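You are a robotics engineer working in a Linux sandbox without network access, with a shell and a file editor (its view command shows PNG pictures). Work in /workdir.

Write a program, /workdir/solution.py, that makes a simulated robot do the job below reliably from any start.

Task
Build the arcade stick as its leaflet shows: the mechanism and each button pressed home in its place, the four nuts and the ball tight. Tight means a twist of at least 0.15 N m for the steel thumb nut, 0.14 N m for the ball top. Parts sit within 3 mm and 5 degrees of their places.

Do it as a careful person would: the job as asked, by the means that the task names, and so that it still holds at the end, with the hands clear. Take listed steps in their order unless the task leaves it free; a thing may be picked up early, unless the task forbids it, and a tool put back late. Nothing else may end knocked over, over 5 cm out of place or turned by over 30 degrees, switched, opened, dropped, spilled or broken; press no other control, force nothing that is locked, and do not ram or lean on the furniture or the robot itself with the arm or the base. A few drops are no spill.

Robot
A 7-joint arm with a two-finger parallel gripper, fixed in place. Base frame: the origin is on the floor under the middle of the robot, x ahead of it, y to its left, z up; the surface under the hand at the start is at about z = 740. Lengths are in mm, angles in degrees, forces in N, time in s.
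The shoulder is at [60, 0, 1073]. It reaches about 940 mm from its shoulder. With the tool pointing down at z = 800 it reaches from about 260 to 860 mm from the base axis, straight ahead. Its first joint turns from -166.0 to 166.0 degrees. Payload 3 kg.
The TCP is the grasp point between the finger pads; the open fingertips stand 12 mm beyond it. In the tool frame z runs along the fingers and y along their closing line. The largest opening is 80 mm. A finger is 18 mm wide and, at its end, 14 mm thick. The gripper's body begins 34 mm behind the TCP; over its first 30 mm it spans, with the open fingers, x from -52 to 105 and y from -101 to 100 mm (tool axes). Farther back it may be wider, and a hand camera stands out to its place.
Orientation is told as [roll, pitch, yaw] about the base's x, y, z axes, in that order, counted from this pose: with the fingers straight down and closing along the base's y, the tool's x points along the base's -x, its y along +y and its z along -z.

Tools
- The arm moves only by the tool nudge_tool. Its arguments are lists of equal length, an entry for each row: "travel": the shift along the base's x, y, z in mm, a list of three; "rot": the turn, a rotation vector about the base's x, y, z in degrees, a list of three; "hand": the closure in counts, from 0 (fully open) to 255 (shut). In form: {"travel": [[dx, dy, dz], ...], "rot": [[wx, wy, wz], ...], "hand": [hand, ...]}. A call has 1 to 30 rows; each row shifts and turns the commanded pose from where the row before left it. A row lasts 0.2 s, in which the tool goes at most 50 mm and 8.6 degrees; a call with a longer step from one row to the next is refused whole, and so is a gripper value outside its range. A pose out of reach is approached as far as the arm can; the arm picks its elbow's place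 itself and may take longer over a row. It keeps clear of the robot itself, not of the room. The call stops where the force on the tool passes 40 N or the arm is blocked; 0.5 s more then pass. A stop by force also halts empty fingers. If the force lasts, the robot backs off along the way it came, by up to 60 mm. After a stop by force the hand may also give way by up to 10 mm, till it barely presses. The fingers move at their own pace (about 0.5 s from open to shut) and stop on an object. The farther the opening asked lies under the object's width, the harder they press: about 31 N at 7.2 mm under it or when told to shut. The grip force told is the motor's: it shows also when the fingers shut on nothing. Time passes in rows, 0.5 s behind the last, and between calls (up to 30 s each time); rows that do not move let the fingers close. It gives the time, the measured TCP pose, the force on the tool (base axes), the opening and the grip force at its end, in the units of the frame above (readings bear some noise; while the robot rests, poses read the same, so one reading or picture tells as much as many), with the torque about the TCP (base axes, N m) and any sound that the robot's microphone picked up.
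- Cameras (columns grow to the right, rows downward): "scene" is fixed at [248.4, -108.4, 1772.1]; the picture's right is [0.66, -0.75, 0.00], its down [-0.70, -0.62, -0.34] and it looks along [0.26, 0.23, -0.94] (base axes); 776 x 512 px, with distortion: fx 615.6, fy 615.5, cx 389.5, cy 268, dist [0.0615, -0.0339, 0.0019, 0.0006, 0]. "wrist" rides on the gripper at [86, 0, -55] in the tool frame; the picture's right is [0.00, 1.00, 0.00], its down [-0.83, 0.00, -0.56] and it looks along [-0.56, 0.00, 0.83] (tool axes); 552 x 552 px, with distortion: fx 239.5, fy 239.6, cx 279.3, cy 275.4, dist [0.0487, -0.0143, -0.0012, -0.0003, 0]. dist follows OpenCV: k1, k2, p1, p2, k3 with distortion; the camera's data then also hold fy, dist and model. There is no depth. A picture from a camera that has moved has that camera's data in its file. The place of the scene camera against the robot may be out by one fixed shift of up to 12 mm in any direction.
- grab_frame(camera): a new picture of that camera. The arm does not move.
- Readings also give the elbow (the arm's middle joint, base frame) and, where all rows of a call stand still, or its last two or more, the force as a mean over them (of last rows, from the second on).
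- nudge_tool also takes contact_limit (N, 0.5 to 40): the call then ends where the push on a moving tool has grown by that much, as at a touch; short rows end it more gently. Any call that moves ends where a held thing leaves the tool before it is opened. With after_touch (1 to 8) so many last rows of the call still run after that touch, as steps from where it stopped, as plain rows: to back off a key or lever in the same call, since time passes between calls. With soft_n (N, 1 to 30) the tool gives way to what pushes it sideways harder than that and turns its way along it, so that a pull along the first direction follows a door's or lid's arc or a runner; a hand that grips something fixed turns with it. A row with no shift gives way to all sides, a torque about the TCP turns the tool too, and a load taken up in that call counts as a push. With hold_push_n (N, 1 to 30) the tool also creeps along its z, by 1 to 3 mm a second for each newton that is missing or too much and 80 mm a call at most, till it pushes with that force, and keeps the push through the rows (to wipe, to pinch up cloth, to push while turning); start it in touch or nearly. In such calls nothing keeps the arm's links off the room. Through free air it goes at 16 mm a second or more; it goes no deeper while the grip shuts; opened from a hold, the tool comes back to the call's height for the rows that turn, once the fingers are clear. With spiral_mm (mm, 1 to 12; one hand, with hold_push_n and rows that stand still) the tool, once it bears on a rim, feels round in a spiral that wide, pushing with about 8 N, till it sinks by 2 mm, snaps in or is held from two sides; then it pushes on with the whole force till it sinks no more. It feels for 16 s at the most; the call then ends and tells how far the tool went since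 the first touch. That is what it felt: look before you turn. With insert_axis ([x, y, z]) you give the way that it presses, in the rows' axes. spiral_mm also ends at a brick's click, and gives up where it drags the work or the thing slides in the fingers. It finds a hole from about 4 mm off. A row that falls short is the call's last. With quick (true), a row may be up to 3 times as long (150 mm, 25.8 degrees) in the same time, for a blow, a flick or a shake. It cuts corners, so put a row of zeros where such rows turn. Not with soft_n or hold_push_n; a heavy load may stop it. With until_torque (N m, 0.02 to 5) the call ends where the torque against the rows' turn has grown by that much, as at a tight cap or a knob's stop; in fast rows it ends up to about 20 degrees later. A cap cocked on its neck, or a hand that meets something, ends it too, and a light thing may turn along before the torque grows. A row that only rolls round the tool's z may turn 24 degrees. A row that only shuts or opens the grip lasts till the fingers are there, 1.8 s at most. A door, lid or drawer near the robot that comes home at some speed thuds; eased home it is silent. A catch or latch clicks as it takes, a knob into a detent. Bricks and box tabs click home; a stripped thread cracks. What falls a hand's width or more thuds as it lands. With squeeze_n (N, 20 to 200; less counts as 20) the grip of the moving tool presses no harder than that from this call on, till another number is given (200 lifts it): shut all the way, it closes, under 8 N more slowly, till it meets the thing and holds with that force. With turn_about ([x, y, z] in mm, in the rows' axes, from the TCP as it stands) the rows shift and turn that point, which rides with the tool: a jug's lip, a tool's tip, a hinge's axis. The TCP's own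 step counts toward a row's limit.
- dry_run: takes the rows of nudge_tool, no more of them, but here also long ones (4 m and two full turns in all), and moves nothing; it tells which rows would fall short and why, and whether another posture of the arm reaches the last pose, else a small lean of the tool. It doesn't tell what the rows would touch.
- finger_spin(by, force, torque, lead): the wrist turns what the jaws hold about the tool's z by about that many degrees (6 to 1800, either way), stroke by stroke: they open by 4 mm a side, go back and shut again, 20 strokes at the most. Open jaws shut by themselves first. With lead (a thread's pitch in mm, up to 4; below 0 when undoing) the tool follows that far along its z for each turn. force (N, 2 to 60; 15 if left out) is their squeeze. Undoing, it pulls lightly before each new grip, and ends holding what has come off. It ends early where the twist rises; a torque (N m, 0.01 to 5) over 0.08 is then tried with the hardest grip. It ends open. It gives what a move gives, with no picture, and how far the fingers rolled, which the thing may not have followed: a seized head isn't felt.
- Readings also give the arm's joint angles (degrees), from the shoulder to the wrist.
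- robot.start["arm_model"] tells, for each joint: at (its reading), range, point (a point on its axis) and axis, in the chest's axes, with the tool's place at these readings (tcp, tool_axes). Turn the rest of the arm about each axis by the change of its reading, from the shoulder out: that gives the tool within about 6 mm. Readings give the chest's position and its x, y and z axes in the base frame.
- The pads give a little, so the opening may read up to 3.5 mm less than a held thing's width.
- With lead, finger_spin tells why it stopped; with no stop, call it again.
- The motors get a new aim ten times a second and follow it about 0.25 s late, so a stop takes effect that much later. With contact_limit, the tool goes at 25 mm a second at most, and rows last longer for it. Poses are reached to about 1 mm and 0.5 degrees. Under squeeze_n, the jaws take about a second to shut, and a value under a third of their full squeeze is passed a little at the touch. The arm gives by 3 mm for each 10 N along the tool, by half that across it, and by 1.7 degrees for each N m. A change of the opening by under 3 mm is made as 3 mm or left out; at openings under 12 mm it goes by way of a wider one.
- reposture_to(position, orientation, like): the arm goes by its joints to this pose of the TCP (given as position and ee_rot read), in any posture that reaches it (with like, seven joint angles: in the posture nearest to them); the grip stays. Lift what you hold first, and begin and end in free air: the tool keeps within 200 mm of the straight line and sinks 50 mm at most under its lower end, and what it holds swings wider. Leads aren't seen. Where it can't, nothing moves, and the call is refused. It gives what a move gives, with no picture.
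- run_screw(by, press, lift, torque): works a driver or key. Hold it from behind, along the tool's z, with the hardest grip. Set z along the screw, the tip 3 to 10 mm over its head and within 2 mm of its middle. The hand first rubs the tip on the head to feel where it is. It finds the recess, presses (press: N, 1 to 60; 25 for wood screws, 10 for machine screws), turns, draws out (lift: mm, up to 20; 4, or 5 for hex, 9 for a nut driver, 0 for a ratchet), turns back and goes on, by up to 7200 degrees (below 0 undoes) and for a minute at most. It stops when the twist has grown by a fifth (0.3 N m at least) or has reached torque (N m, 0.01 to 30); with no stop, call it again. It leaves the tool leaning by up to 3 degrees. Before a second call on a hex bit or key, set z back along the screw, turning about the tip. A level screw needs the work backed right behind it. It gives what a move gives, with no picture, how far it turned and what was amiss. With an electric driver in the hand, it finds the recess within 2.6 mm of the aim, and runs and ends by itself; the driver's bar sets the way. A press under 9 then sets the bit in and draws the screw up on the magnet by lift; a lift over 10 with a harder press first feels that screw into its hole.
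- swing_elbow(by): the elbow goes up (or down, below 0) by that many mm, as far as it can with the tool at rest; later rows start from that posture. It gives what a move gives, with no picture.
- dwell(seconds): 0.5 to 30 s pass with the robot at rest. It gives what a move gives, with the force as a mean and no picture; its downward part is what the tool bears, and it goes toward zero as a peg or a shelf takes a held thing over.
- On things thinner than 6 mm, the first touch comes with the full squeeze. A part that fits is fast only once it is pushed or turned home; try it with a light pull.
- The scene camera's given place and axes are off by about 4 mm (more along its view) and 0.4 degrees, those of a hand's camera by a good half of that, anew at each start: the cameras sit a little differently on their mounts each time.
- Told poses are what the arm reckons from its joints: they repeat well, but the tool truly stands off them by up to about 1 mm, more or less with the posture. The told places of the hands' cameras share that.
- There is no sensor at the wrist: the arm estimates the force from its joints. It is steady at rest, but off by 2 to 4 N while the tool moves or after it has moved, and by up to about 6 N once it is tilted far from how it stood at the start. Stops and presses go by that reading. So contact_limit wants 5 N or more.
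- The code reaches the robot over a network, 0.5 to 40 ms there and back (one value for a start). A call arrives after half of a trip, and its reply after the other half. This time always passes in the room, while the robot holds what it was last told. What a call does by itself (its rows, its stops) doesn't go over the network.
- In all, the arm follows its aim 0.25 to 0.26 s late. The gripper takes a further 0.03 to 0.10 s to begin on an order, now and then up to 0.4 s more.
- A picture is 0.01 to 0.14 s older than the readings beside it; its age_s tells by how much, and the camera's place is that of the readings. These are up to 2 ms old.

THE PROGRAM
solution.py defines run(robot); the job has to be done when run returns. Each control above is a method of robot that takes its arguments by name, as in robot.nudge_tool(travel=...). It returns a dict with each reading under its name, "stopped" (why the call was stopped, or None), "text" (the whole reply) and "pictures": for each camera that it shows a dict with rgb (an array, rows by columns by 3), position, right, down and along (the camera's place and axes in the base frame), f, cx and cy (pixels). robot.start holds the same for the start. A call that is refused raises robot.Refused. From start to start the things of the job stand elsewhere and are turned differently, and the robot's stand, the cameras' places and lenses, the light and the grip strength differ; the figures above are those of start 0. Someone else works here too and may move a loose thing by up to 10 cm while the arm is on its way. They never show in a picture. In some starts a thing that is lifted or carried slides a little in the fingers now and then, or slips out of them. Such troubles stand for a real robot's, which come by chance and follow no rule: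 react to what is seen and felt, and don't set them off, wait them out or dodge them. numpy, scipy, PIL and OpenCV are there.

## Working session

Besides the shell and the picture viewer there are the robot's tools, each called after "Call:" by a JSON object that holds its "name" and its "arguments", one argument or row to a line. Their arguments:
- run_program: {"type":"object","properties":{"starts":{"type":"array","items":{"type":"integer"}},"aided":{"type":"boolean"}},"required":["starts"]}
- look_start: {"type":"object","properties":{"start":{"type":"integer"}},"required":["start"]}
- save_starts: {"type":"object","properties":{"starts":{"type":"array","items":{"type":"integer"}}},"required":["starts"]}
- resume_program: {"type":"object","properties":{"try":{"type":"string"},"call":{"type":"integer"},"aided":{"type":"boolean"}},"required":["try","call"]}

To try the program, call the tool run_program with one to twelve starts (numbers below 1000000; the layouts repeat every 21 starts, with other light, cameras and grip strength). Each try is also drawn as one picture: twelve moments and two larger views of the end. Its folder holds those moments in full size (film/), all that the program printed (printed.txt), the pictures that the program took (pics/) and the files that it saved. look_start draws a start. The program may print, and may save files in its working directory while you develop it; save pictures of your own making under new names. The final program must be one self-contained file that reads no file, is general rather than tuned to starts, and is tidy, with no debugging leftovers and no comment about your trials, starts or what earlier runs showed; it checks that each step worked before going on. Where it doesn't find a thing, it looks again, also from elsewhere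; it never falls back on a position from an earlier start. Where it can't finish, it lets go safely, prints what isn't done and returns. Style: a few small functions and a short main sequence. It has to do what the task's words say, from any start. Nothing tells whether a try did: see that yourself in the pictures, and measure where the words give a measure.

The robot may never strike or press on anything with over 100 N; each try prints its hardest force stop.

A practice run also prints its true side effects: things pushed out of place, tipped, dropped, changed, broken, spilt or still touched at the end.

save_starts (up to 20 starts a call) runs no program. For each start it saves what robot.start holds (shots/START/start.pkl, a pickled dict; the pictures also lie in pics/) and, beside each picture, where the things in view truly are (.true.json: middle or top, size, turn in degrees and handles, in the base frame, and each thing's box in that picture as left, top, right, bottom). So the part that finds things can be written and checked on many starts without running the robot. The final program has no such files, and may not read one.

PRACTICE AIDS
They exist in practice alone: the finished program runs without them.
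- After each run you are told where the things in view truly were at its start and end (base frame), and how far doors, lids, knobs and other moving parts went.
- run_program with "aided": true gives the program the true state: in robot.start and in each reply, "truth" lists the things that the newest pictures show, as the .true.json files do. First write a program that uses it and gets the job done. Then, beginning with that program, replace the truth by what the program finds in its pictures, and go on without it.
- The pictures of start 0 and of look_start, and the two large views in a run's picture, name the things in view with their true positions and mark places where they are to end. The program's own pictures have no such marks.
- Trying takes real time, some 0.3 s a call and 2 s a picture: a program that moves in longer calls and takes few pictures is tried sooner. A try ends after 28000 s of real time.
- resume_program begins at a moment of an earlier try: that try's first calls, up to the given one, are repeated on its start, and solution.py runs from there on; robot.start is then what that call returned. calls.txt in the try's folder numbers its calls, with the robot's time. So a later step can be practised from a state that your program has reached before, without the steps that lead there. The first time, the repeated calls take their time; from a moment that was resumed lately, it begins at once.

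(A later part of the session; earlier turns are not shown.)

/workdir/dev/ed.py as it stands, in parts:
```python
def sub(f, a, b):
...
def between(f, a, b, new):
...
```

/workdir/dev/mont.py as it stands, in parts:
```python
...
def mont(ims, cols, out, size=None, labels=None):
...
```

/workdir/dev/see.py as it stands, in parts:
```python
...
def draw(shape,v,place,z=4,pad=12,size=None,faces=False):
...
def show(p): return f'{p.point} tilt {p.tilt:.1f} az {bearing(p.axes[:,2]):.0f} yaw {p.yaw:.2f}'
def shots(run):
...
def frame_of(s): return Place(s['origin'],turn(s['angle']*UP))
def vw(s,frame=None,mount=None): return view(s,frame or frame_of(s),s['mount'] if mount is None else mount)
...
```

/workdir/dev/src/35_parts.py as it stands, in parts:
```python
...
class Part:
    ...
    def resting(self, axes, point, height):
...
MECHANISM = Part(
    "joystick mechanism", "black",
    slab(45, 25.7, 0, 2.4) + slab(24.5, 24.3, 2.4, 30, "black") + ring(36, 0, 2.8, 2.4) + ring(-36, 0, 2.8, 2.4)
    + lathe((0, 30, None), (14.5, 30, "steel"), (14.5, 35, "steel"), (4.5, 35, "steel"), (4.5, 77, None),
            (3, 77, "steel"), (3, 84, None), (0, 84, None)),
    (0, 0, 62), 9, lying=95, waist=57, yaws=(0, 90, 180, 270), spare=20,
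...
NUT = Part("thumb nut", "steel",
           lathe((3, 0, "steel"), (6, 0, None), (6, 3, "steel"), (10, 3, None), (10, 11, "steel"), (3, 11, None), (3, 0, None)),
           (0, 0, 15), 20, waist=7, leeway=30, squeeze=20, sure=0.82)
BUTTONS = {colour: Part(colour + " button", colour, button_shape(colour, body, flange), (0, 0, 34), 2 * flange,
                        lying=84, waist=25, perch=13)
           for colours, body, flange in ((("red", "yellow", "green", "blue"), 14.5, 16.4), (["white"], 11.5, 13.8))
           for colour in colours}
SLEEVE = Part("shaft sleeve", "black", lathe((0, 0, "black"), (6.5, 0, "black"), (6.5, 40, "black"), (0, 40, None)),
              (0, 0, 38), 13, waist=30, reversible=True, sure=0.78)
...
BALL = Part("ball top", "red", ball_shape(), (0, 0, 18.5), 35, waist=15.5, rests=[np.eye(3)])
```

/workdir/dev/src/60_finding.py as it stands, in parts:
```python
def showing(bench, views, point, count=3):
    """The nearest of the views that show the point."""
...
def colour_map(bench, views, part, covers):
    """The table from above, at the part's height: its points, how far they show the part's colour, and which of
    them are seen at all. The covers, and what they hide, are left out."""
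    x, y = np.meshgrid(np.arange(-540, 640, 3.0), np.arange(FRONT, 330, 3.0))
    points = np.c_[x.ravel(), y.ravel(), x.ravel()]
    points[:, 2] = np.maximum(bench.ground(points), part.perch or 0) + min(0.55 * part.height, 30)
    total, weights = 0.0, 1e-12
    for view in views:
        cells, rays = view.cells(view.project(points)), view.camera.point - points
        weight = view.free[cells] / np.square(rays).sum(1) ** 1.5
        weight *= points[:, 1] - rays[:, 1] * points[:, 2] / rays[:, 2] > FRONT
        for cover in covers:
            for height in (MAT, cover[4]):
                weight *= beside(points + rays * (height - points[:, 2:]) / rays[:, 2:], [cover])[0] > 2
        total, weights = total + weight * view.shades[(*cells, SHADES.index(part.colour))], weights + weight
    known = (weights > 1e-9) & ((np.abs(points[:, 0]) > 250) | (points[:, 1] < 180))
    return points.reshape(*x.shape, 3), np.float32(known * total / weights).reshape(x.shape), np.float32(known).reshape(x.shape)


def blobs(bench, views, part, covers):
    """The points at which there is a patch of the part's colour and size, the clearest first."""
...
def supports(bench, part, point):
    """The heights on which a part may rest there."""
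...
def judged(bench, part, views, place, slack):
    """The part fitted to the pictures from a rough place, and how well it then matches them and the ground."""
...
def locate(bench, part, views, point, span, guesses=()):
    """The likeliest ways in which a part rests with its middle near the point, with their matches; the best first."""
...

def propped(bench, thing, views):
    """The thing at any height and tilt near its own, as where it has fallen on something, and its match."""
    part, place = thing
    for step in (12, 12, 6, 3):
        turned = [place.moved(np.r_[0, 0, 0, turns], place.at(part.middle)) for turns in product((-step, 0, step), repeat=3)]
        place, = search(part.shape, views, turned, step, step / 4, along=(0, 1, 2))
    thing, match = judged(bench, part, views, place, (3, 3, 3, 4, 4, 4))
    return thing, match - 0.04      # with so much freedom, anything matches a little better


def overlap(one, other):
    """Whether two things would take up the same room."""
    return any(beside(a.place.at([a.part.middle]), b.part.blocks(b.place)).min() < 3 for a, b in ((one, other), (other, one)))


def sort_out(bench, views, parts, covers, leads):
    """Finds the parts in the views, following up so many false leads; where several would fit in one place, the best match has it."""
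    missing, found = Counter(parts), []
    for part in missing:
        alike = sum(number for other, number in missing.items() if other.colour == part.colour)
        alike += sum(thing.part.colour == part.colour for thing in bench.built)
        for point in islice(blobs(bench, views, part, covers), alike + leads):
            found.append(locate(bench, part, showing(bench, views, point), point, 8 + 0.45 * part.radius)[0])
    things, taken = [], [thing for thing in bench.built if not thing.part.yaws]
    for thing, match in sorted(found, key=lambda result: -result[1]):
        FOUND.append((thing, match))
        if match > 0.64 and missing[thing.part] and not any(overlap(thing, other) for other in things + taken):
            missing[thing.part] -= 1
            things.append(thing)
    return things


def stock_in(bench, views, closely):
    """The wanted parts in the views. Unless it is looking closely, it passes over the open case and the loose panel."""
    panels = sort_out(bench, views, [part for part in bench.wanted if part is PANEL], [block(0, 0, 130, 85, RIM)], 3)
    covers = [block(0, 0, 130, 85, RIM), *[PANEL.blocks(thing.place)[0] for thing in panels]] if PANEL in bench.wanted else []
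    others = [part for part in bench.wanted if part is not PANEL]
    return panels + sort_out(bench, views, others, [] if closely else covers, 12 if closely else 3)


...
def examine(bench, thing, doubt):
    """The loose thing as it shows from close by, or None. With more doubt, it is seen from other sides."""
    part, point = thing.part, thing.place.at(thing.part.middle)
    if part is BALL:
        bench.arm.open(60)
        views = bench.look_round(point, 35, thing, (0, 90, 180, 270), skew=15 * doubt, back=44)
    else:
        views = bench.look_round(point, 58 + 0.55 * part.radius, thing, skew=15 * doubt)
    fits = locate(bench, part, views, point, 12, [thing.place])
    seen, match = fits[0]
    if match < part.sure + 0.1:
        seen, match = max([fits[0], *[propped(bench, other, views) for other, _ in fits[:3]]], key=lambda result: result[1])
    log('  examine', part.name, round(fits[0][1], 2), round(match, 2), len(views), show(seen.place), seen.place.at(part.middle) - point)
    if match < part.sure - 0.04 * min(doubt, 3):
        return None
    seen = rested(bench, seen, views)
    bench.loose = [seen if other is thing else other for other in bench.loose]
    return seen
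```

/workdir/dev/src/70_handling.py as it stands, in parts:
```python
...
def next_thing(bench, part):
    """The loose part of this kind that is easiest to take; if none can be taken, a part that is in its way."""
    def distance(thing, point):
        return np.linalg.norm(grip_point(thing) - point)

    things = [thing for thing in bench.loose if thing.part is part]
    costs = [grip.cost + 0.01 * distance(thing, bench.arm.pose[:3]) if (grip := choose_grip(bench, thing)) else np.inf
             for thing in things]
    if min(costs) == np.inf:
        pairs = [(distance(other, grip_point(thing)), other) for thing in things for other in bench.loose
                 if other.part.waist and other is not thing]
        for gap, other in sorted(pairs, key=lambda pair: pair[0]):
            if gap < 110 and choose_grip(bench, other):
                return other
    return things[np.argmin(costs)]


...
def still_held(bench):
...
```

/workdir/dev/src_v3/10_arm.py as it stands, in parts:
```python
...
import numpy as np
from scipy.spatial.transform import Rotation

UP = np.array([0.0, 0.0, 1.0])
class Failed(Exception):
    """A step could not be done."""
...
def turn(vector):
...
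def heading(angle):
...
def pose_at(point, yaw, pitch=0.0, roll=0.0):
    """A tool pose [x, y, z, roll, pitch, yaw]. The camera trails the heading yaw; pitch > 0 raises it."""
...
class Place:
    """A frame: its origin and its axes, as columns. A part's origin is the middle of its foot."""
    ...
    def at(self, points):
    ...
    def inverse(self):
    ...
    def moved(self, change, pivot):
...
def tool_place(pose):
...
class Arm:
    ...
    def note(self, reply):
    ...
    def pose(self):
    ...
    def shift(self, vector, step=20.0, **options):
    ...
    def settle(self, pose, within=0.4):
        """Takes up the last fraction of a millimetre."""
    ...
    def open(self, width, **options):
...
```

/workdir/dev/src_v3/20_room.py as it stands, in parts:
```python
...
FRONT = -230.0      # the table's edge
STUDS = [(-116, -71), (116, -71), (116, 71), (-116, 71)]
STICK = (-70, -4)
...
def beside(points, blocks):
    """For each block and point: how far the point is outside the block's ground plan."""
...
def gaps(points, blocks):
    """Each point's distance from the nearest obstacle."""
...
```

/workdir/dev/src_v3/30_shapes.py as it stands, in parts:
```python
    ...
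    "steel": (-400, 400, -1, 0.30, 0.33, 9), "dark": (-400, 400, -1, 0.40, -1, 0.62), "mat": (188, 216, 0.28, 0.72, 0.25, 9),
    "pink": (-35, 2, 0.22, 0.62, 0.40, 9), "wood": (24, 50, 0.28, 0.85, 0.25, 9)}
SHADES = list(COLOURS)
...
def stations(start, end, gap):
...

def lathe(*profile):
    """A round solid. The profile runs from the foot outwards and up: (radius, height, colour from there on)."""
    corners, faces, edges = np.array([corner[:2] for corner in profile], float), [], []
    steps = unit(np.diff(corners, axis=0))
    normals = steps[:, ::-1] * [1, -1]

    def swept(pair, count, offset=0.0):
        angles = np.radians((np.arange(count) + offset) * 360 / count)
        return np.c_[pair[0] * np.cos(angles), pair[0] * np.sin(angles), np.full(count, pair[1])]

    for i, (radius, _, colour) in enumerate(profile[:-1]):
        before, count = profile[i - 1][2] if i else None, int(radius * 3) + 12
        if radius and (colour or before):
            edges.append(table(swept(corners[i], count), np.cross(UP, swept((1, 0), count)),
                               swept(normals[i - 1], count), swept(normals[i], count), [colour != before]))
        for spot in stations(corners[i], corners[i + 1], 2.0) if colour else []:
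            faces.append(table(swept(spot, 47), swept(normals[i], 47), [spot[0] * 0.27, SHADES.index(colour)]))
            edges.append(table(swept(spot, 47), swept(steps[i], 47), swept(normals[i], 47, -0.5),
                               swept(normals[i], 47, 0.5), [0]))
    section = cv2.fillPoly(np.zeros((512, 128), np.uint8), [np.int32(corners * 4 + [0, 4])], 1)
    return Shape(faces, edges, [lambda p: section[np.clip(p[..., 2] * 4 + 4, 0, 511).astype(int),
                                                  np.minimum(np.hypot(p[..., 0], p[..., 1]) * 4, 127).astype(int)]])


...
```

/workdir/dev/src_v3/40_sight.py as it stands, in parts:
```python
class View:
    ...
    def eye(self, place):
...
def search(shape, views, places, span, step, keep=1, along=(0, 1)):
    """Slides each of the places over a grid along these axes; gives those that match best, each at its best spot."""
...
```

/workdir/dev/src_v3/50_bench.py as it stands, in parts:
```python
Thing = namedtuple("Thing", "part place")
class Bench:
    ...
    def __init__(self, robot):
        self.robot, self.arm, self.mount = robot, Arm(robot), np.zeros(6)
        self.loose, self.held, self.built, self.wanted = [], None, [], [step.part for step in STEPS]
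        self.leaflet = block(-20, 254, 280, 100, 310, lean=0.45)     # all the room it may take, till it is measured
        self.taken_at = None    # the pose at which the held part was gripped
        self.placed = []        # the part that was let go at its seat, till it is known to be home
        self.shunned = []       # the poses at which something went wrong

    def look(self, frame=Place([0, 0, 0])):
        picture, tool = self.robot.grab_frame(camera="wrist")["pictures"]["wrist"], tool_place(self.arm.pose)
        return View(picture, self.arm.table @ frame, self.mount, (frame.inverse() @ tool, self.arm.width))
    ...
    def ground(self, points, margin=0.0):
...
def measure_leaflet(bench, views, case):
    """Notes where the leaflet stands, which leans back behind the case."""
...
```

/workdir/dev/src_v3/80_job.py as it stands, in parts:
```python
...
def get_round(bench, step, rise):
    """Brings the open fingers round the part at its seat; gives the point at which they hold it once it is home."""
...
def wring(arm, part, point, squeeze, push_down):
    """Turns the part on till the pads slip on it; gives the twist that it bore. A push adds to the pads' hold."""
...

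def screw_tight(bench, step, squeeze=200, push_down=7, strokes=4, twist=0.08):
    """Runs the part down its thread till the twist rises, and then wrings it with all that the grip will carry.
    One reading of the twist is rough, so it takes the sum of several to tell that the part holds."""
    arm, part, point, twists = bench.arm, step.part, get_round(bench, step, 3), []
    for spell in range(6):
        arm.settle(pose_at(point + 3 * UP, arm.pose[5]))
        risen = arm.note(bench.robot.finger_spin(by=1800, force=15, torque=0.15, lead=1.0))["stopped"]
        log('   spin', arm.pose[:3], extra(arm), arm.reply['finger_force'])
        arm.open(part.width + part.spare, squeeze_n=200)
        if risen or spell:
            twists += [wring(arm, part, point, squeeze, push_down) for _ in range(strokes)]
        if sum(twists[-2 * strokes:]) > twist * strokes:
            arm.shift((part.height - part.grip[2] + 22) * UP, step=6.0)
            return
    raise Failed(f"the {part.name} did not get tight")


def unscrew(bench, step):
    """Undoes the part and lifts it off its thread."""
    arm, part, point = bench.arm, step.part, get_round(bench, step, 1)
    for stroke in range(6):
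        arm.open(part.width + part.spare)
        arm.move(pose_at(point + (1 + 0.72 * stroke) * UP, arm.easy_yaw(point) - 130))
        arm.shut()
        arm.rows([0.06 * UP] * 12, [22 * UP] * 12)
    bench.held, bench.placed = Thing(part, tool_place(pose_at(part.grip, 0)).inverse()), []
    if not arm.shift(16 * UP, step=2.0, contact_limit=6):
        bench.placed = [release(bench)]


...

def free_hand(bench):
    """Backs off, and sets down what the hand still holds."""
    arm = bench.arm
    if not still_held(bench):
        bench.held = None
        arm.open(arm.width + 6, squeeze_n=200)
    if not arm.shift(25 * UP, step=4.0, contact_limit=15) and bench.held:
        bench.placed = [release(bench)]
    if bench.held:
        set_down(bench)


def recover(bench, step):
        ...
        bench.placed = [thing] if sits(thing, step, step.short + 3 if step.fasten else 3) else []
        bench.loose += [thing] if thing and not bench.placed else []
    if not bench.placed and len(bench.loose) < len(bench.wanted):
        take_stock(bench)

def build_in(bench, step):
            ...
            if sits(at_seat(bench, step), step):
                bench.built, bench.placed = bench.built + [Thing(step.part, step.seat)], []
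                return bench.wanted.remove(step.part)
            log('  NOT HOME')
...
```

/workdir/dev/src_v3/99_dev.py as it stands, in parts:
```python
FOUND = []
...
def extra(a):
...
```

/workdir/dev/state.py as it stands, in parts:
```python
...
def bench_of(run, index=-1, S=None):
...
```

```bash
cd /workdir; cat > /tmp/e.py <<'E'
exec(open('/workdir/dev/ed.py').read())
sub('30_shapes.py','''def lathe(*profile):
    """A round solid. The profile runs from the foot outwards and up: (radius, height, colour from there on)."""''',
'''def lathe(*profile, shiny=False):
    """A round solid. The profile runs from the foot outwards and up: (radius, height, colour from there on).
    Where a shiny one has no colour, it mirrors what is round it and shows no outline."""''')
sub('30_shapes.py','''    normals = steps[:, ::-1] * [1, -1]
''','''    normals = steps[:, ::-1] * [1, -1] * [[bool(colour) or not shiny] for _, _, colour in profile[:-1]]
''')
sub('35_parts.py','''           lathe((3, 0, "steel"), (6, 0, None), (6, 3, "steel"), (10, 3, None), (10, 11, "steel"), (3, 11, None), (3, 0, None)),
           (0, 0, 15), 20, waist=7, leeway=30, squeeze=20, sure=0.82)''','''           lathe((3, 0, "steel"), (6, 0, None), (6, 3, "steel"), (10, 3, None), (10, 11, "steel"), (3, 11, None), (3, 0, None),
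                 shiny=True),
           (0, 0, 15), 20, waist=7, leeway=30, squeeze=20, sure=0.84)''')
E
python3 /tmp/e.py; (python3 /tmp/a.py 042_start{42,44,49} > /tmp/o1 & python3 /tmp/a.py 042_start{45,46,57} > /tmp/o2; wait); cat /tmp/o1 /tmp/o2; python3 -c "
exec(open('/workdir/dev/see.py').read()); print(NUT.middle,NUT.height,NUT.radius,NUT.body.shape,np.unique(NUT.body[:,2]))"
```

```text
042_start42 0 up 0.98 -0.5 inv 0.84 -0.2 lying 0.34 0.2
042_start42 0 up 0.99 1.3 inv 0.67 -1.5 lying 0.66 -0.9
042_start42 0 up 1.03 1.0 inv 0.81 3.3 lying 0.68 -0.1
042_start42 0 up 1.02 0.9 inv 0.82 3.0 lying 0.73 1.7
042_start44 0 up 1.00 0.8 inv 0.77 3.6 lying 0.72 -0.1
042_start44 0 up 1.02 0.8 inv 0.80 3.3 lying 0.45 -1.2
042_start44 0 up 1.02 0.8 inv 0.66 -1.7 lying 0.68 -1.6
042_start44 0 up 1.01 0.5 inv 0.79 3.0 lying 0.66 -0.1
042_start44 0 up 0.84 0.2 inv 0.78 -0.4 lying 0.01 -0.0
042_start44 0 up 1.01 0.8 inv 0.71 -0.7 lying 0.69 1.8
042_start49 0 up 0.98 0.9 inv 0.77 3.4 lying 0.89 -0.9
042_start49 0 up 0.98 0.5 inv 0.79 2.9 lying 0.72 -0.0
042_start49 0 up 0.87 -0.0 inv 0.76 0.2 lying 0.58 -0.1
042_start49 0 up 1.01 0.6 inv 0.79 3.0 lying 0.69 -0.2
042_start49 0 up 1.02 0.7 inv 0.80 3.1 lying 0.66 0.0
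042_start45 0 up 0.96 -0.1 inv 0.82 -0.0 lying 0.62 -0.5
042_start45 0 up 0.98 0.9 inv 0.68 -2.8 lying 0.67 0.9
042_start45 0 up 0.98 0.8 inv 0.76 3.5 lying 0.72 0.1
042_start45 0 up 0.14 0.0 inv 0.10 0.0 lying 0.19 0.0
042_start45 0 up 1.03 0.8 inv 0.81 3.3 lying 0.64 -1.9
042_start45 180 up 0.89 -1.7 inv 0.96 1.0 lying 0.82 0.6
042_start46 0 up 0.96 -0.3 inv 0.83 -0.4 lying 0.63 -0.3
042_start46 0 up 1.03 1.0 inv 0.82 3.3 lying 0.74 2.1
042_start46 0 up 0.98 1.1 inv 0.73 2.2 lying 0.70 1.5
042_start46 0 up 1.03 0.8 inv 0.80 3.3 lying 0.69 0.8
042_start46 0 up 1.03 0.9 inv 0.81 3.3 lying 0.73 2.2
042_start46 0 up 1.03 0.7 inv 0.82 2.9 lying 0.48 -0.3
042_start57 0 up 0.98 1.1 inv 0.67 -1.9 lying 0.82 -0.0
042_start57 0 up 1.02 0.2 inv 0.82 2.7 lying 0.76 1.4
042_start57 0 up 1.03 1.2 inv 0.81 3.6 lying 0.70 2.0
042_start57 0 up 1.03 0.9 inv 0.87 2.2 lying 0.77 -1.2
042_start57 0 up 1.02 0.9 inv 0.80 3.3 lying 0.66 0.1
[-0.    0.    6.55] 11.0 10.000000000000002 (142, 3) [ 0.  3. 11.]
```

```bash
cd /workdir; cat > /tmp/e.py <<'E'
exec(open('/workdir/dev/ed.py').read())
sub('10_arm.py','from scipy.spatial.transform','from scipy.optimize import linear_sum_assignment\nfrom scipy.spatial.transform')
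between('60_finding.py','def propped(','def overlap(','''def propped(bench, thing, views):
    """The thing at any height and tilt near its own, as where it has fallen on something, and its match."""
    part, place = thing
    for step in (12, 12, 6, 3):
        turns = np.array(list(product((-step, 0, step), repeat=3))) * min(1, 55 / part.radius)
        turned = [place.moved(np.r_[0, 0, 0, vector], place.at(part.middle)) for vector in turns]
        place, = search(part.shape, views, turned, step, step / 4, along=(0, 1, 2))
    thing, match = judged(bench, part, views, place, (3, 3, 3, 4, 4, 4))
    return thing, match - 0.04      # with so much freedom, anything matches a little better


def tumbled(bench, part, views, point):
    """The part as it may have come to rest near the point after a fall, leaning any way, and its match."""
    angle, step = min(20, 1100 / part.radius), np.clip(part.radius / 7, 3, 8)
    leans = [np.eye(3)] + [turn(share * angle * heading(side)) for share in (1, 2) for side in range(0, 360, 60 // share)]
    places = [part.resting(lean @ axes, point, height) for lean in leans for axes in part.rests[::len(part.rests) // 30 + 1]
              for height in supports(bench, part, point)]
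    guesses = search(part.shape, views, places, 6 * step, step, 5)
    return max((propped(bench, Thing(part, place), views) for place in guesses), key=lambda result: result[1])


''')
E
python3 /tmp/e.py; cat > /tmp/a.py <<'E'
exec(open('/workdir/dev/see.py').read()); exec(open('/workdir/dev/data.py').read()); exec(open('/workdir/dev/state.py').read())
run='042_start12'; S=shots(run); b=bench_of(run,19,S); V=[vw(s) for s in S[19:25]]
ims=[]
for p in stations([-200,-150,0],[-70,-4,0],50).tolist()+[[-70,-4,0]]:
    p=np.array(p); p[2]=b.ground(p)[0]+30; t0=time.time(); W=showing(b,V,p)
    t,m=tumbled(b,MECHANISM,W,p); print(p,len(W),round(m,2),show(t.place),t.place.at([0,0,42]),round(time.time()-t0))
    ims+= [draw(MECHANISM.shape,v,t.place,size=300) for v in W[:2]]
mont(ims[-6:],3,'/tmp/v.png',300)
E
python3 /tmp/a.py
```

```text
[-183.75 -131.75   40.7 ] 3 0.28 [-174.53 -200.47   70.01] tilt 111.3 az 15 yaw -104.47 [-136.74 -190.31   54.77] 10
[-151.25  -95.25   40.7 ] 3 0.49 [-173.86  -23.81   72.22] tilt 135.2 az -34 yaw 121.98 [-149.48  -40.56   42.41] 9
[-118.75  -58.75   49.5 ] 2 0.84 [-81.15 -37.98  44.67] tilt 34.2 az 70 yaw 69.70 [-72.9  -15.87  79.42] 7
[-86.25 -22.25  49.5 ] 3 0.82 [-81.17 -37.92  44.58] tilt 34.0 az 69 yaw 69.66 [-72.91 -15.94  79.41] 11
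[-70  -4  49] 3 0.81 [-81.15 -37.92  44.76] tilt 34.1 az 69 yaw 69.69 [-72.88 -15.89  79.55] 11
```

```bash
cd /workdir; cat > /tmp/e.py <<'E'
exec(open('/workdir/dev/ed.py').read())
between('60_finding.py','def sort_out(','def stock_in(','''def candidates(bench, views, part, covers, leads):
    """Where the part may lie, with the matches: at so many patches of its colour, and where it has gone astray."""
    patches = list(islice(blobs(bench, views, part, covers), leads))
    astray = [point for other, point in bench.astray if other is part and showing(bench, views, point)]
    found = [locate(bench, part, showing(bench, views, point), point, 8 + 0.45 * part.radius)[0] for point in patches]
    found += [tumbled(bench, part, showing(bench, views, point), point) for point in astray + patches[:5 * bool(astray)]]
    return [(thing, match - 0.05 * sum(other.part is part and overlap(thing, other) for other in bench.mistaken))
            for thing, match in found]


def sort_out(bench, views, parts, covers, leads):
    """Finds the parts in the views, following up so many false leads. Where several would fit in one place,
    they are dealt out so that they match best as a whole."""
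    colours = Counter(part.colour for part in parts + [thing.part for thing in bench.built])
    found = [result for part in dict.fromkeys(parts) for result in candidates(bench, views, part, covers, colours[part.colour] + leads)]
    found.sort(key=lambda result: -result[1])
    FOUND.extend(found)
    gains, picks, taken = np.zeros((len(parts), len(found))), {}, [thing for thing in bench.built if not thing.part.yaws]
    for (thing, match), (row, part) in product(found, enumerate(parts)):
        if part is thing.part and match > 0.64 and not any(overlap(thing, other) for other in taken):
            spot = next(i for i, (other, _) in enumerate(found) if overlap(thing, other))
            if (row, spot) not in picks:
                picks[row, spot], gains[row, spot] = thing, match - 0.64
    return [picks[pair] for pair in zip(*linear_sum_assignment(-gains)) if pair in picks]


''')
sub('60_finding.py','''    known = (weights > 1e-9) & ((np.abs(points[:, 0]) > 250) | (points[:, 1] < 180))
''','''    known = (weights > 1e-9) & (beside(points, [bench.leaflet])[0] > 8)
''')
sub('60_finding.py','''    if match < part.sure - 0.04 * min(doubt, 3):
        return None
''','''    rival = {BALL: BUTTONS["red"], BUTTONS["red"]: BALL}.get(part)
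    if match < part.sure - 0.04 * doubt or rival in bench.wanted and locate(bench, rival, views, point, 12)[0][1] > match:
        bench.mistaken.append(thing)
        return None
''')
sub('50_bench.py','''        self.shunned = []       # the poses at which something went wrong
''','''        self.shunned = []       # the poses at which something went wrong
        self.astray = []        # pairs of a part and a point near which it may have fallen
        self.mistaken = []      # the things that a close look did not bear out
''')
sub('30_shapes.py','''"pink": (-35''','''"jet": (-400, 400, -1, 0.60, -1, 0.22), "pink": (-35''')
sub('35_parts.py','''SLEEVE = Part("shaft sleeve", "black", lathe((0, 0, "black"), (6.5, 0, "black"), (6.5, 40, "black"), (0, 40, None)),''',
'''SLEEVE = Part("shaft sleeve", "jet", lathe((0, 0, "jet"), (6.5, 0, "jet"), (6.5, 40, "jet"), (0, 40, None)),''')
sub('80_job.py','''def free_hand(bench):
    """Backs off, and sets down what the hand still holds."""
    arm = bench.arm
    if not still_held(bench):
        bench.held = None
''','''def note_astray(bench, part, points):
    bench.astray += [(part, np.r_[point[:2], bench.ground(point)[0] + part.middle[2] + 8]) for point in points]


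def free_hand(bench):
    """Backs off, and sets down what the hand still holds."""
    arm = bench.arm
    if not still_held(bench):
        if bench.held:
            way = stations(bench.taken_at[:3], arm.pose[:3], 50)
            note_astray(bench, bench.held.part, [(Place(point - arm.pose[:3]) @ tool_place(arm.pose) @ bench.held.place).point
                                                 for point in way[-4:]])
        bench.held = None
''')
sub('80_job.py','''        bench.loose += [thing] if thing and not bench.placed else []
''','''        bench.loose += [thing] if thing and not bench.placed else []
        note_astray(bench, step.part, [] if bench.placed else [step.seat.point])
''')
sub('80_job.py','''                bench.built, bench.placed = bench.built + [Thing(step.part, step.seat)], []
''','''                bench.built, bench.placed, bench.astray = bench.built + [Thing(step.part, step.seat)], [], []
''')
E
python3 /tmp/e.py; cat > dev/survey.py <<'E'
"""survey regression: python3 dev/survey.py run..."""
exec(open('/workdir/dev/see.py').read()); exec(open('/workdir/dev/data.py').read()); exec(open('/workdir/dev/state.py').read())
def log(*a): pass
for run in sys.argv[1:]:
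    S=shots(run); idx=[i for i,s in enumerate(S) if s['tag']=='survey'][:6]; t0=time.time()
    b=bench_of(run,idx[0],S); b.loose=[]; measure_leaflet(b,[vw(s,frame_of(S[idx[0]]),S[idx[0]]['mount']) for s in S[idx[0]-4:idx[0]]],Place([0,0,0]))
    V=[vw(S[i]) for i in idx]; FOUND.clear(); things=stock_in(b,V,False); f=frame_of(S[idx[0]]); T={}
    for s in S[:idx[-1]+1]:
        for t in s['truth'] or []: T[tuple(np.round(np.array(t['centre'][:2])/6))]=t
    T=list(T.values()); bad=[]; M={id(t):m for t,m in FOUND}
    for t in things:
        c=t.place.at([0,0,t.part.height/2]); d,tt=min(((np.linalg.norm(f.inverse().at(x['centre'])-c),x) for x in T),key=lambda x:x[0])
        if d>9 or tt['name'].split()[-1]!=t.part.name.split()[-1] or abs(tt['tilt']-t.place.tilt)>25 and t.part is not BALL: bad.append((t.part.name,round(M[id(t)],2),tt['name'],round(d),tt['tilt'],round(t.place.tilt)))
    false=[(m,t.part.name) for t,m in FOUND if not any(t.part is o.part and overlap(t,o) for o in things)]
    print(run,len(things),'low',[(round(m,2),n[:7]) for m,n in sorted((M[id(t)],t.part.name) for t in things)[:2]],'sleeve',[round(M[id(t)],2) for t in things if t.part is SLEEVE],'false',[(round(m,2),n[:7]) for m,n in sorted(false)[-2:]],bad,round(time.time()-t0),flush=True)
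E
(python3 dev/survey.py 042_start{1,11,12,41,42,44} 041_start{0,3,6} 031_start{17,23,25} > /tmp/o1 2>&1 & python3 dev/survey.py 042_start{45,46,49,51,57,58} 041_start19 031_start{26,34} 027_start{8,10,14,18} > /tmp/o2 2>&1; wait); cat /tmp/o1 /tmp/o2 | sed 's/np.float64//g'
```

```text
042_start1 18 low [((0.8), 'green b'), ((0.81), 'red but')] sleeve [(0.93)] false [((0.79), 'thumb n'), ((0.83), 'ball to')] [('white button', (0.87), 'arcade button', 63, 0, 84), ('white button', (0.81), 'arcade button', 63, 0, 0)] 22
042_start11 18 low [((0.8), 'green b'), ((0.81), 'joystic')] sleeve [(0.94)] false [((0.8), 'thumb n'), ((0.9), 'thumb n')] [('white button', (0.91), 'arcade button', 64, 0, 0), ('white button', (0.83), 'arcade button', 79, 0, 84)] 23
042_start12 18 low [((0.76), 'joystic'), ((0.82), 'red but')] sleeve [(0.96)] false [((0.78), 'red but'), ((0.84), 'thumb n')] [('white button', (0.91), 'arcade button', 65, 0, 0), ('white button', (0.89), 'arcade button', 86, 0, 85)] 23
042_start41 18 low [((0.79), 'joystic'), ((0.79), 'green b')] sleeve [(0.91)] false [((0.83), 'ball to'), ((0.84), 'ball to')] [('white button', (0.91), 'arcade button', 55, 0, 0), ('white button', (0.91), 'arcade button', 45, 0, 83)] 28
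042_start42 18 low [((0.81), 'joystic'), ((0.82), 'shaft s')] sleeve [(0.82)] false [((0.81), 'thumb n'), ((0.84), 'ball to')] [('white button', (0.93), 'arcade button', 67, 0, 1), ('white button', (0.9), 'arcade button', 64, 0, 0)] 32
042_start44 18 low [((0.79), 'control'), ((0.79), 'joystic')] sleeve [(0.89)] false [((0.82), 'red but'), ((0.83), 'thumb n')] [('white button', (0.88), 'arcade button', 62, 0, 83), ('white button', (0.88), 'arcade button', 63, 0, 0)] 33
041_start0 18 low [((0.72), 'shaft s'), ((0.78), 'green b')] sleeve [(0.72)] false [((0.79), 'red but'), ((0.81), 'ball to')] [('white button', (0.88), 'arcade button', 64, 0, 0), ('white button', (0.87), 'arcade button', 66, 0, 1)] 26
041_start3 18 low [((0.82), 'green b'), ((0.83), 'joystic')] sleeve [(0.97)] false [((0.81), 'thumb n'), ((0.85), 'ball to')] [('white button', (0.93), 'arcade button', 64, 0, 1), ('white button', (0.91), 'arcade button', 64, 0, 1)] 29
041_start6 18 low [((0.8), 'yellow '), ((0.81), 'yellow ')] sleeve [(0.95)] false [((0.84), 'thumb n'), ((0.86), 'ball to')] [] 28
031_start17 18 low [((0.81), 'joystic'), ((0.83), 'yellow ')] sleeve [(0.98)] false [((0.81), 'thumb n'), ((0.87), 'ball to')] [('yellow button', (0.83), 'arcade button', 4, 180, 84), ('white button', (0.95), 'arcade button', 60, 0, 1), ('white button', (0.92), 'arcade button', 63, 0, 0)] 27
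031_start23 18 low [((0.8), 'joystic'), ((0.82), 'red but')] sleeve [(0.93)] false [((0.82), 'ball to'), ((0.84), 'thumb n')] [('white button', (0.93), 'arcade button', 63, 0, 83), ('white button', (0.89), 'arcade button', 64, 0, 0)] 25
031_start25 18 low [((0.76), 'joystic'), ((0.82), 'yellow ')] sleeve [(0.95)] false [((0.82), 'thumb n'), ((0.85), 'ball to')] [('white button', (0.91), 'arcade button', 63, 0, 0), ('white button', (0.89), 'dust washer', 53, 0, 85)] 29
042_start45 18 low [((0.79), 'green b'), ((0.8), 'yellow ')] sleeve [(0.93)] false [((0.81), 'thumb n'), ((0.83), 'ball to')] [('white button', (0.9), 'arcade button', 64, 0, 1), ('white button', (0.87), 'arcade button', 65, 0, 0)] 25
042_start46 18 low [((0.8), 'joystic'), ((0.82), 'green b')] sleeve [(0.91)] false [((0.8), 'thumb n'), ((0.86), 'ball to')] [('yellow button', (0.83), 'arcade button', 6, 180, 83), ('white button', (0.91), 'arcade button', 63, 0, 0), ('white button', (0.86), 'dust washer', 54, 0, 83)] 22
042_start49 18 low [((0.81), 'yellow '), ((0.82), 'joystic')] sleeve [(0.98)] false [((0.82), 'thumb n'), ((0.83), 'ball to')] [('white button', (0.93), 'ball top', 59, 0, 1)] 26
042_start51 18 low [((0.78), 'joystic'), ((0.82), 'red but')] sleeve [(0.88)] false [((0.82), 'thumb n'), ((0.86), 'ball to')] [('white button', (0.94), 'arcade button', 64, 0, 1), ('white button', (0.92), 'arcade button', 63, 0, 0)] 25
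042_start57 18 low [((0.67), 'shaft s'), ((0.78), 'joystic')] sleeve [(0.67)] false [((0.83), 'ball to'), ((0.85), 'thumb n')] [('white button', (0.92), 'arcade button', 64, 0, 1), ('white button', (0.9), 'arcade button', 61, 0, 84)] 26
042_start58 18 low [((0.75), 'joystic'), ((0.78), 'shaft s')] sleeve [(0.78)] false [((0.79), 'thumb n'), ((0.86), 'ball to')] [('white button', (0.95), 'arcade button', 47, 0, 82), ('white button', (0.91), 'arcade button', 64, 0, 0)] 29
041_start19 18 low [((0.82), 'red but'), ((0.83), 'joystic')] sleeve [(0.96)] false [((0.85), 'thumb n'), ((0.86), 'thumb n')] [('white button', (0.92), 'arcade button', 64, 0, 1), ('white button', (0.84), 'arcade button', 58, 0, 85)] 29
031_start26 18 low [((0.77), 'joystic'), ((0.82), 'yellow ')] sleeve [(0.92)] false [((0.83), 'thumb n'), ((0.87), 'thumb n')] [('white button', (0.88), 'arcade button', 64, 0, 0), ('white button', (0.86), 'shaft sleeve', 79, 0, 85)] 23
031_start34 18 low [((0.77), 'joystic'), ((0.83), 'control')] sleeve [(0.98)] false [((0.79), 'red but'), ((0.84), 'ball to')] [('white button', (0.94), 'arcade button', 60, 0, 1), ('white button', (0.93), 'arcade button', 64, 0, 1)] 32
027_start8 18 low [((0.71), 'joystic'), ((0.75), 'yellow ')] sleeve [(0.85)] false [((0.8), 'ball to'), ((0.83), 'thumb n')] [('white button', (0.91), 'arcade button', 63, 0, 0), ('white button', (0.86), 'arcade button', 57, 0, 84)] 25
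027_start10 18 low [((0.78), 'joystic'), ((0.79), 'white b')] sleeve [(0.96)] false [((0.8), 'thumb n'), ((0.82), 'ball to')] [] 27
027_start14 18 low [((0.73), 'red but'), ((0.74), 'shaft s')] sleeve [(0.74)] false [((0.81), 'thumb n'), ((0.81), 'ball to')] [('white button', (0.91), 'arcade button', 64, 0, 1), ('white button', (0.89), 'arcade button', 64, 0, 0)] 30
027_start18 18 low [((0.8), 'green b'), ((0.8), 'joystic')] sleeve [(0.96)] false [((0.83), 'ball to'), ((0.86), 'thumb n')] [('white button', (0.89), 'arcade button', 64, 0, 0), ('white button', (0.88), 'arcade button', 54, 0, 84)] 29
```

```bash
cd /workdir; cat > /tmp/e.py <<'E'
exec(open('/workdir/dev/ed.py').read())
sub('35_parts.py','''SLEEVE = Part("shaft sleeve", "jet", lathe((0, 0, "jet"), (6.5, 0, "jet"), (6.5, 40, "jet"), (0, 40, None)),''',
'''SLEEVE = Part("shaft sleeve", "black", lathe((0, 0, "black"), (6.5, 0, "black"), (6.5, 40, "black"), (0, 40, None)),''')
sub('60_finding.py','''    total, weights = 0.0, 1e-12
''','''    shades = [SHADES.index(colour) for colour in [part.colour] + ["jet"] * (part.colour == "black")]     # jet shows on dark ground
    total, weights = 0.0, 1e-12
''')
sub('60_finding.py','view.shades[(*cells, SHADES.index(part.colour))]','view.shades[cells][:, shades].mean(1)')
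E
python3 /tmp/e.py; sed -i 's/if d>9 or/if t.part is not BUTTONS["white"] and (d>9 or/; s/and t.part is not BALL: bad/and t.part is not BALL): bad/; s/not any(t.part is o.part and overlap(t,o) for o in things)\]/not any(overlap(t,o) for o in things)]/; s/false=\[(m,t.part.name)/false=[(m,t.part.name[:3]+str(t.place.point.astype(int)))/; s/\[(round(m,2),n\[:7\]) for m,n in sorted(false)/[(round(m,2),n) for m,n in sorted(false)/' dev/survey.py
(python3 dev/survey.py 042_start{1,11,12,41,42,44} 041_start0 027_start14 > /tmp/o1 2>&1 & python3 dev/survey.py 042_start{45,49,51,57,58} 041_start19 031_start26 027_start8 > /tmp/o2 2>&1; wait); cat /tmp/o1 /tmp/o2 | sed 's/np.float64//g; s/[()]//g'
```

```text
042_start1 18 low [0.8, 'green b', 0.81, 'red but'] sleeve [0.97] false [0.57, 'dus[-267 -206   23]', 0.59, 'joy[121 194  41]'] [] 28
042_start11 18 low [0.8, 'green b', 0.81, 'joystic'] sleeve [0.96] false [0.61, 'joy[131 190  42]', 0.62, 'yel[-121  -52   32]'] [] 27
042_start12 18 low [0.76, 'joystic', 0.82, 'red but'] sleeve [0.99] false [0.66, 'joy[ 94 180  27]', 0.75, 'thu[104 157  11]'] [] 27
042_start41 18 low [0.79, 'joystic', 0.79, 'green b'] sleeve [0.94] false [0.6, 'joy[124 186  41]', 0.6, 'sha[ 84 176   0]'] [] 32
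042_start42 18 low [0.81, 'joystic', 0.82, 'green b'] sleeve [0.85] false [0.61, 'joy[129 200  41]', 0.61, 'dus[-378 -208   23]'] [] 28
042_start44 18 low [0.79, 'control', 0.79, 'joystic'] sleeve [0.91] false [0.6, 'joy[114 198  41]', 0.62, 'whi[-390 -211   10]'] [] 30
041_start0 18 low [0.77, 'shaft s', 0.78, 'green b'] sleeve [0.77] false [0.61, 'whi[ 362 -200   25]', 0.63, 'joy[150 194  42]'] [] 25
027_start14 18 low [0.73, 'red but', 0.75, 'joystic'] sleeve [0.79] false [0.54, 'yel[-116  -52   27]', 0.6, 'joy[134 191  41]'] [] 28
042_start45 18 low [0.79, 'green b', 0.8, 'yellow '] sleeve [0.94] false [0.59, 'joy[124 184  42]', 0.6, 'dus[-372 -209   22]'] [] 28
042_start49 18 low [0.81, 'yellow ', 0.82, 'joystic'] sleeve [1.0] false [0.57, 'dus[-386 -209   23]', 0.62, 'joy[136 193  42]'] [] 31
042_start51 18 low [0.78, 'joystic', 0.82, 'red but'] sleeve [0.92] false [0.61, 'joy[422 366  26]', 0.64, 'joy[118 184  42]'] [] 25
042_start57 18 low [0.68, 'shaft s', 0.78, 'joystic'] sleeve [0.68] false [0.67, 'joy[129 190  42]', 0.85, 'thu[378 -72  21]'] [] 27
042_start58 18 low [0.75, 'joystic', 0.8, 'yellow '] sleeve [0.82] false [0.65, 'whi[ 335 -204   23]', 0.71, 'thu[200 173   9]'] [] 25
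041_start19 18 low [0.82, 'red but', 0.83, 'joystic'] sleeve [0.97] false [0.62, 'joy[127 199  41]', 0.69, 'thu[-102  -87   20]'] [] 27
031_start26 18 low [0.77, 'joystic', 0.82, 'yellow '] sleeve [0.94] false [0.59, 'dus[-398 -209   23]', 0.6, 'joy[148 189  41]'] [] 23
027_start8 18 low [0.71, 'joystic', 0.75, 'yellow '] sleeve [0.86] false [0.6, 'sha[ 82 183   0]', 0.63, 'joy[137 198  41]'] [] 25
```

```bash
cd /workdir; cat > /tmp/e.py <<'E'
exec(open('/workdir/dev/ed.py').read())
sub('60_finding.py','''        if part is thing.part and match > 0.64 and not any(overlap(thing, other) for other in taken):
''','''        if part is thing.part and match > 0.64 and has_room(bench, thing):
''')
sub('60_finding.py','''    gains, picks, taken = np.zeros((len(parts), len(found))), {}, [thing for thing in bench.built if not thing.part.yaws]
''','''    gains, picks = np.zeros((len(parts), len(found))), {}
''')
sub('60_finding.py','''def candidates(''','''def has_room(bench, thing):
    """Whether the thing is neither a picture on the leaflet nor one of the parts that are built in."""
    return (gaps(thing.place.at([thing.part.middle]), [bench.leaflet])[0] > 0
            and not any(overlap(thing, other) for other in bench.built if not other.part.yaws))


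def candidates(''')
sub('20_room.py','STUDS = [(-116, -71), (116, -71), (116, 71), (-116, 71)]','STUDS = [(116, 71), (-116, 71), (116, -71), (-116, -71)]')
sub('70_handling.py','grip.cost + 0.01 * distance(thing, bench.arm.pose[:3])','grip.cost + 0.05 * distance(thing, bench.arm.pose[:3])')
between('80_job.py','def screw_tight(','def unscrew(','''def screw_tight(bench, step, squeeze=200, push_down=7, strokes=4, twist=0.065):
    """Runs the part down its thread till the twist rises, and then wrings it with all that the grip will carry.
    The readings of the twist are rough, so their mean has to tell that the part holds; more clearly, if no rise was felt."""
    arm, part, point = bench.arm, step.part, get_round(bench, step, 3)
    for spell in range(6):
        arm.settle(pose_at(point + 3 * UP, arm.pose[5]))
        risen = arm.note(bench.robot.finger_spin(by=1800, force=15, torque=0.15, lead=1.0))["stopped"]
        log('   spin', arm.pose[:3], extra(arm), arm.reply['finger_force'])
        arm.open(part.width + part.spare, squeeze_n=200)
        if (risen or spell) and np.mean([wring(arm, part, point, squeeze, push_down) for _ in range(strokes)]) > twist * (1 if risen else 1.8):
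            arm.shift((part.height - part.grip[2] + 22) * UP, step=6.0)
            return
    raise Failed(f"the {part.name} did not get tight")


''')
E
python3 /tmp/e.py; ls /tmp/*.py; cat /tmp/e1.py | head -40; head -c 600 /tmp/am14.py
```

```text
/tmp/a.py
/tmp/am1.py
/tmp/am14.py
/tmp/am23.py
/tmp/am30.py
/tmp/b.py
/tmp/ballset.py
/tmp/c.py
/tmp/e.py
/tmp/e1.py
/tmp/e10.py
/tmp/e11.py
/tmp/e12.py
/tmp/e2.py
/tmp/e3.py
/tmp/e4.py
/tmp/e5.py
/tmp/e6.py
/tmp/e7.py
/tmp/e8.py
/tmp/e9.py
/tmp/edit1.py
/tmp/edit2.py
/tmp/edit3.py
/tmp/edit4.py
/tmp/g.py
/tmp/h.py
/tmp/h2.py
/tmp/h3.py
/tmp/h4.py
/tmp/k.py
/tmp/k2.py
/tmp/mc.py
/tmp/p.py
/tmp/s.py
/tmp/t.py
/tmp/t2.py
/tmp/tab.py
def setup(robot):
    robot.start.setdefault('arm_model', ARM_MODEL)
    b = Bench(robot); a = b.arm; a.origin, a.angle = np.array([399.2, 569.4, 740.]), -45.33; a.hand = 255
    return b, a
def s(a, tag=''):
    r = a.reply; print(tag, r['t'], a.pose, 'F', np.array(r['contact_force']) @ a.frame, 'M', r['moment'], 'w', r['width'], extra(a)[:150])
def pull(a):
    a.shut(); z = a.pose[2]; s(a, ' pull0')
    for _ in range(4):
        a.shift(1.0 * UP); a.rows(np.zeros((2, 3)), np.zeros((2, 3))); print('   up', round(a.pose[2] - z, 1), a.reply['contact_force'], extra(a)[:60])
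    a.shift(-4 * UP); s(a, ' pull back'); a.open(47); s(a, ' open')
def run(robot):
    b, a = setup(robot); s(a, 'start')
    a.shift((118 - a.pose[2]) * UP, step=1.5, contact_limit=6); s(a, 'low'); a.open(47, squeeze_n=200)
    P = np.array([-69.8, -3.7, 118.])
    for by in (1800, 1800):
        a.settle(pose_at(P, a.pose[5])); a.note(robot.finger_spin(by=by, force=15, torque=0.15, lead=1.0)); s(a, 'spin'); a.open(47, squeeze_n=200); s(a, ' open')
    a.settle(pose_at(P - 3 * UP, a.pose[5])); pull(a)
    for k in range(4):
        a.settle(pose_at(P - 3 * UP + [0.4 * k, 0, 0], a.pose[5])); t = a.reply['t']; a.note(robot.finger_spin(by=120, force=60, torque=0.3)); s(a, 'hard')
        if k == 0: print(a.reply['text'])
        a.open(47, squeeze_n=200); s(a, ' open')
        if a.clip == 'pop' or k == 3:
            a.settle(pose_at(P - 3 * UP, a.pose[5])); pull(a); break
ARM_MODEL = {'at': [65.58, -17.57, 1.32, 147.35, 0.58, 50.23, 66.63], 'range': [[-164.0, 164.0], [-99.0, 99.0], [-164.0, 164.0], [6.0, 174.0], [-164.0, 164.0], [-33.0, 179.0], [-209.0, 119.0]], 'point': [[60.0, 0.0, 0.0], [60.0, 0.0, 0.0], [20.6, -86.9, 301.3], [51.3, -14.5, 326.2], [189.3, 304.9, 143.8], [189.3, 304.9, 143.8], [224.4, 385.5, 36.8]], 'axis': [[0.0, 0.0, 1.0], [-0.9105, 0.4134, 0.0], [-0.1248, -0.2749, 0.9533], [-0.9194, 0.3933, -0.007], [0.3063, 0.7048, -0.6399], [-0.9169, 0.3992, 0.0008], [-0.0008, 0.0001, -1.0]], 'slides': [False, False, False, False, False, False, False], '
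```

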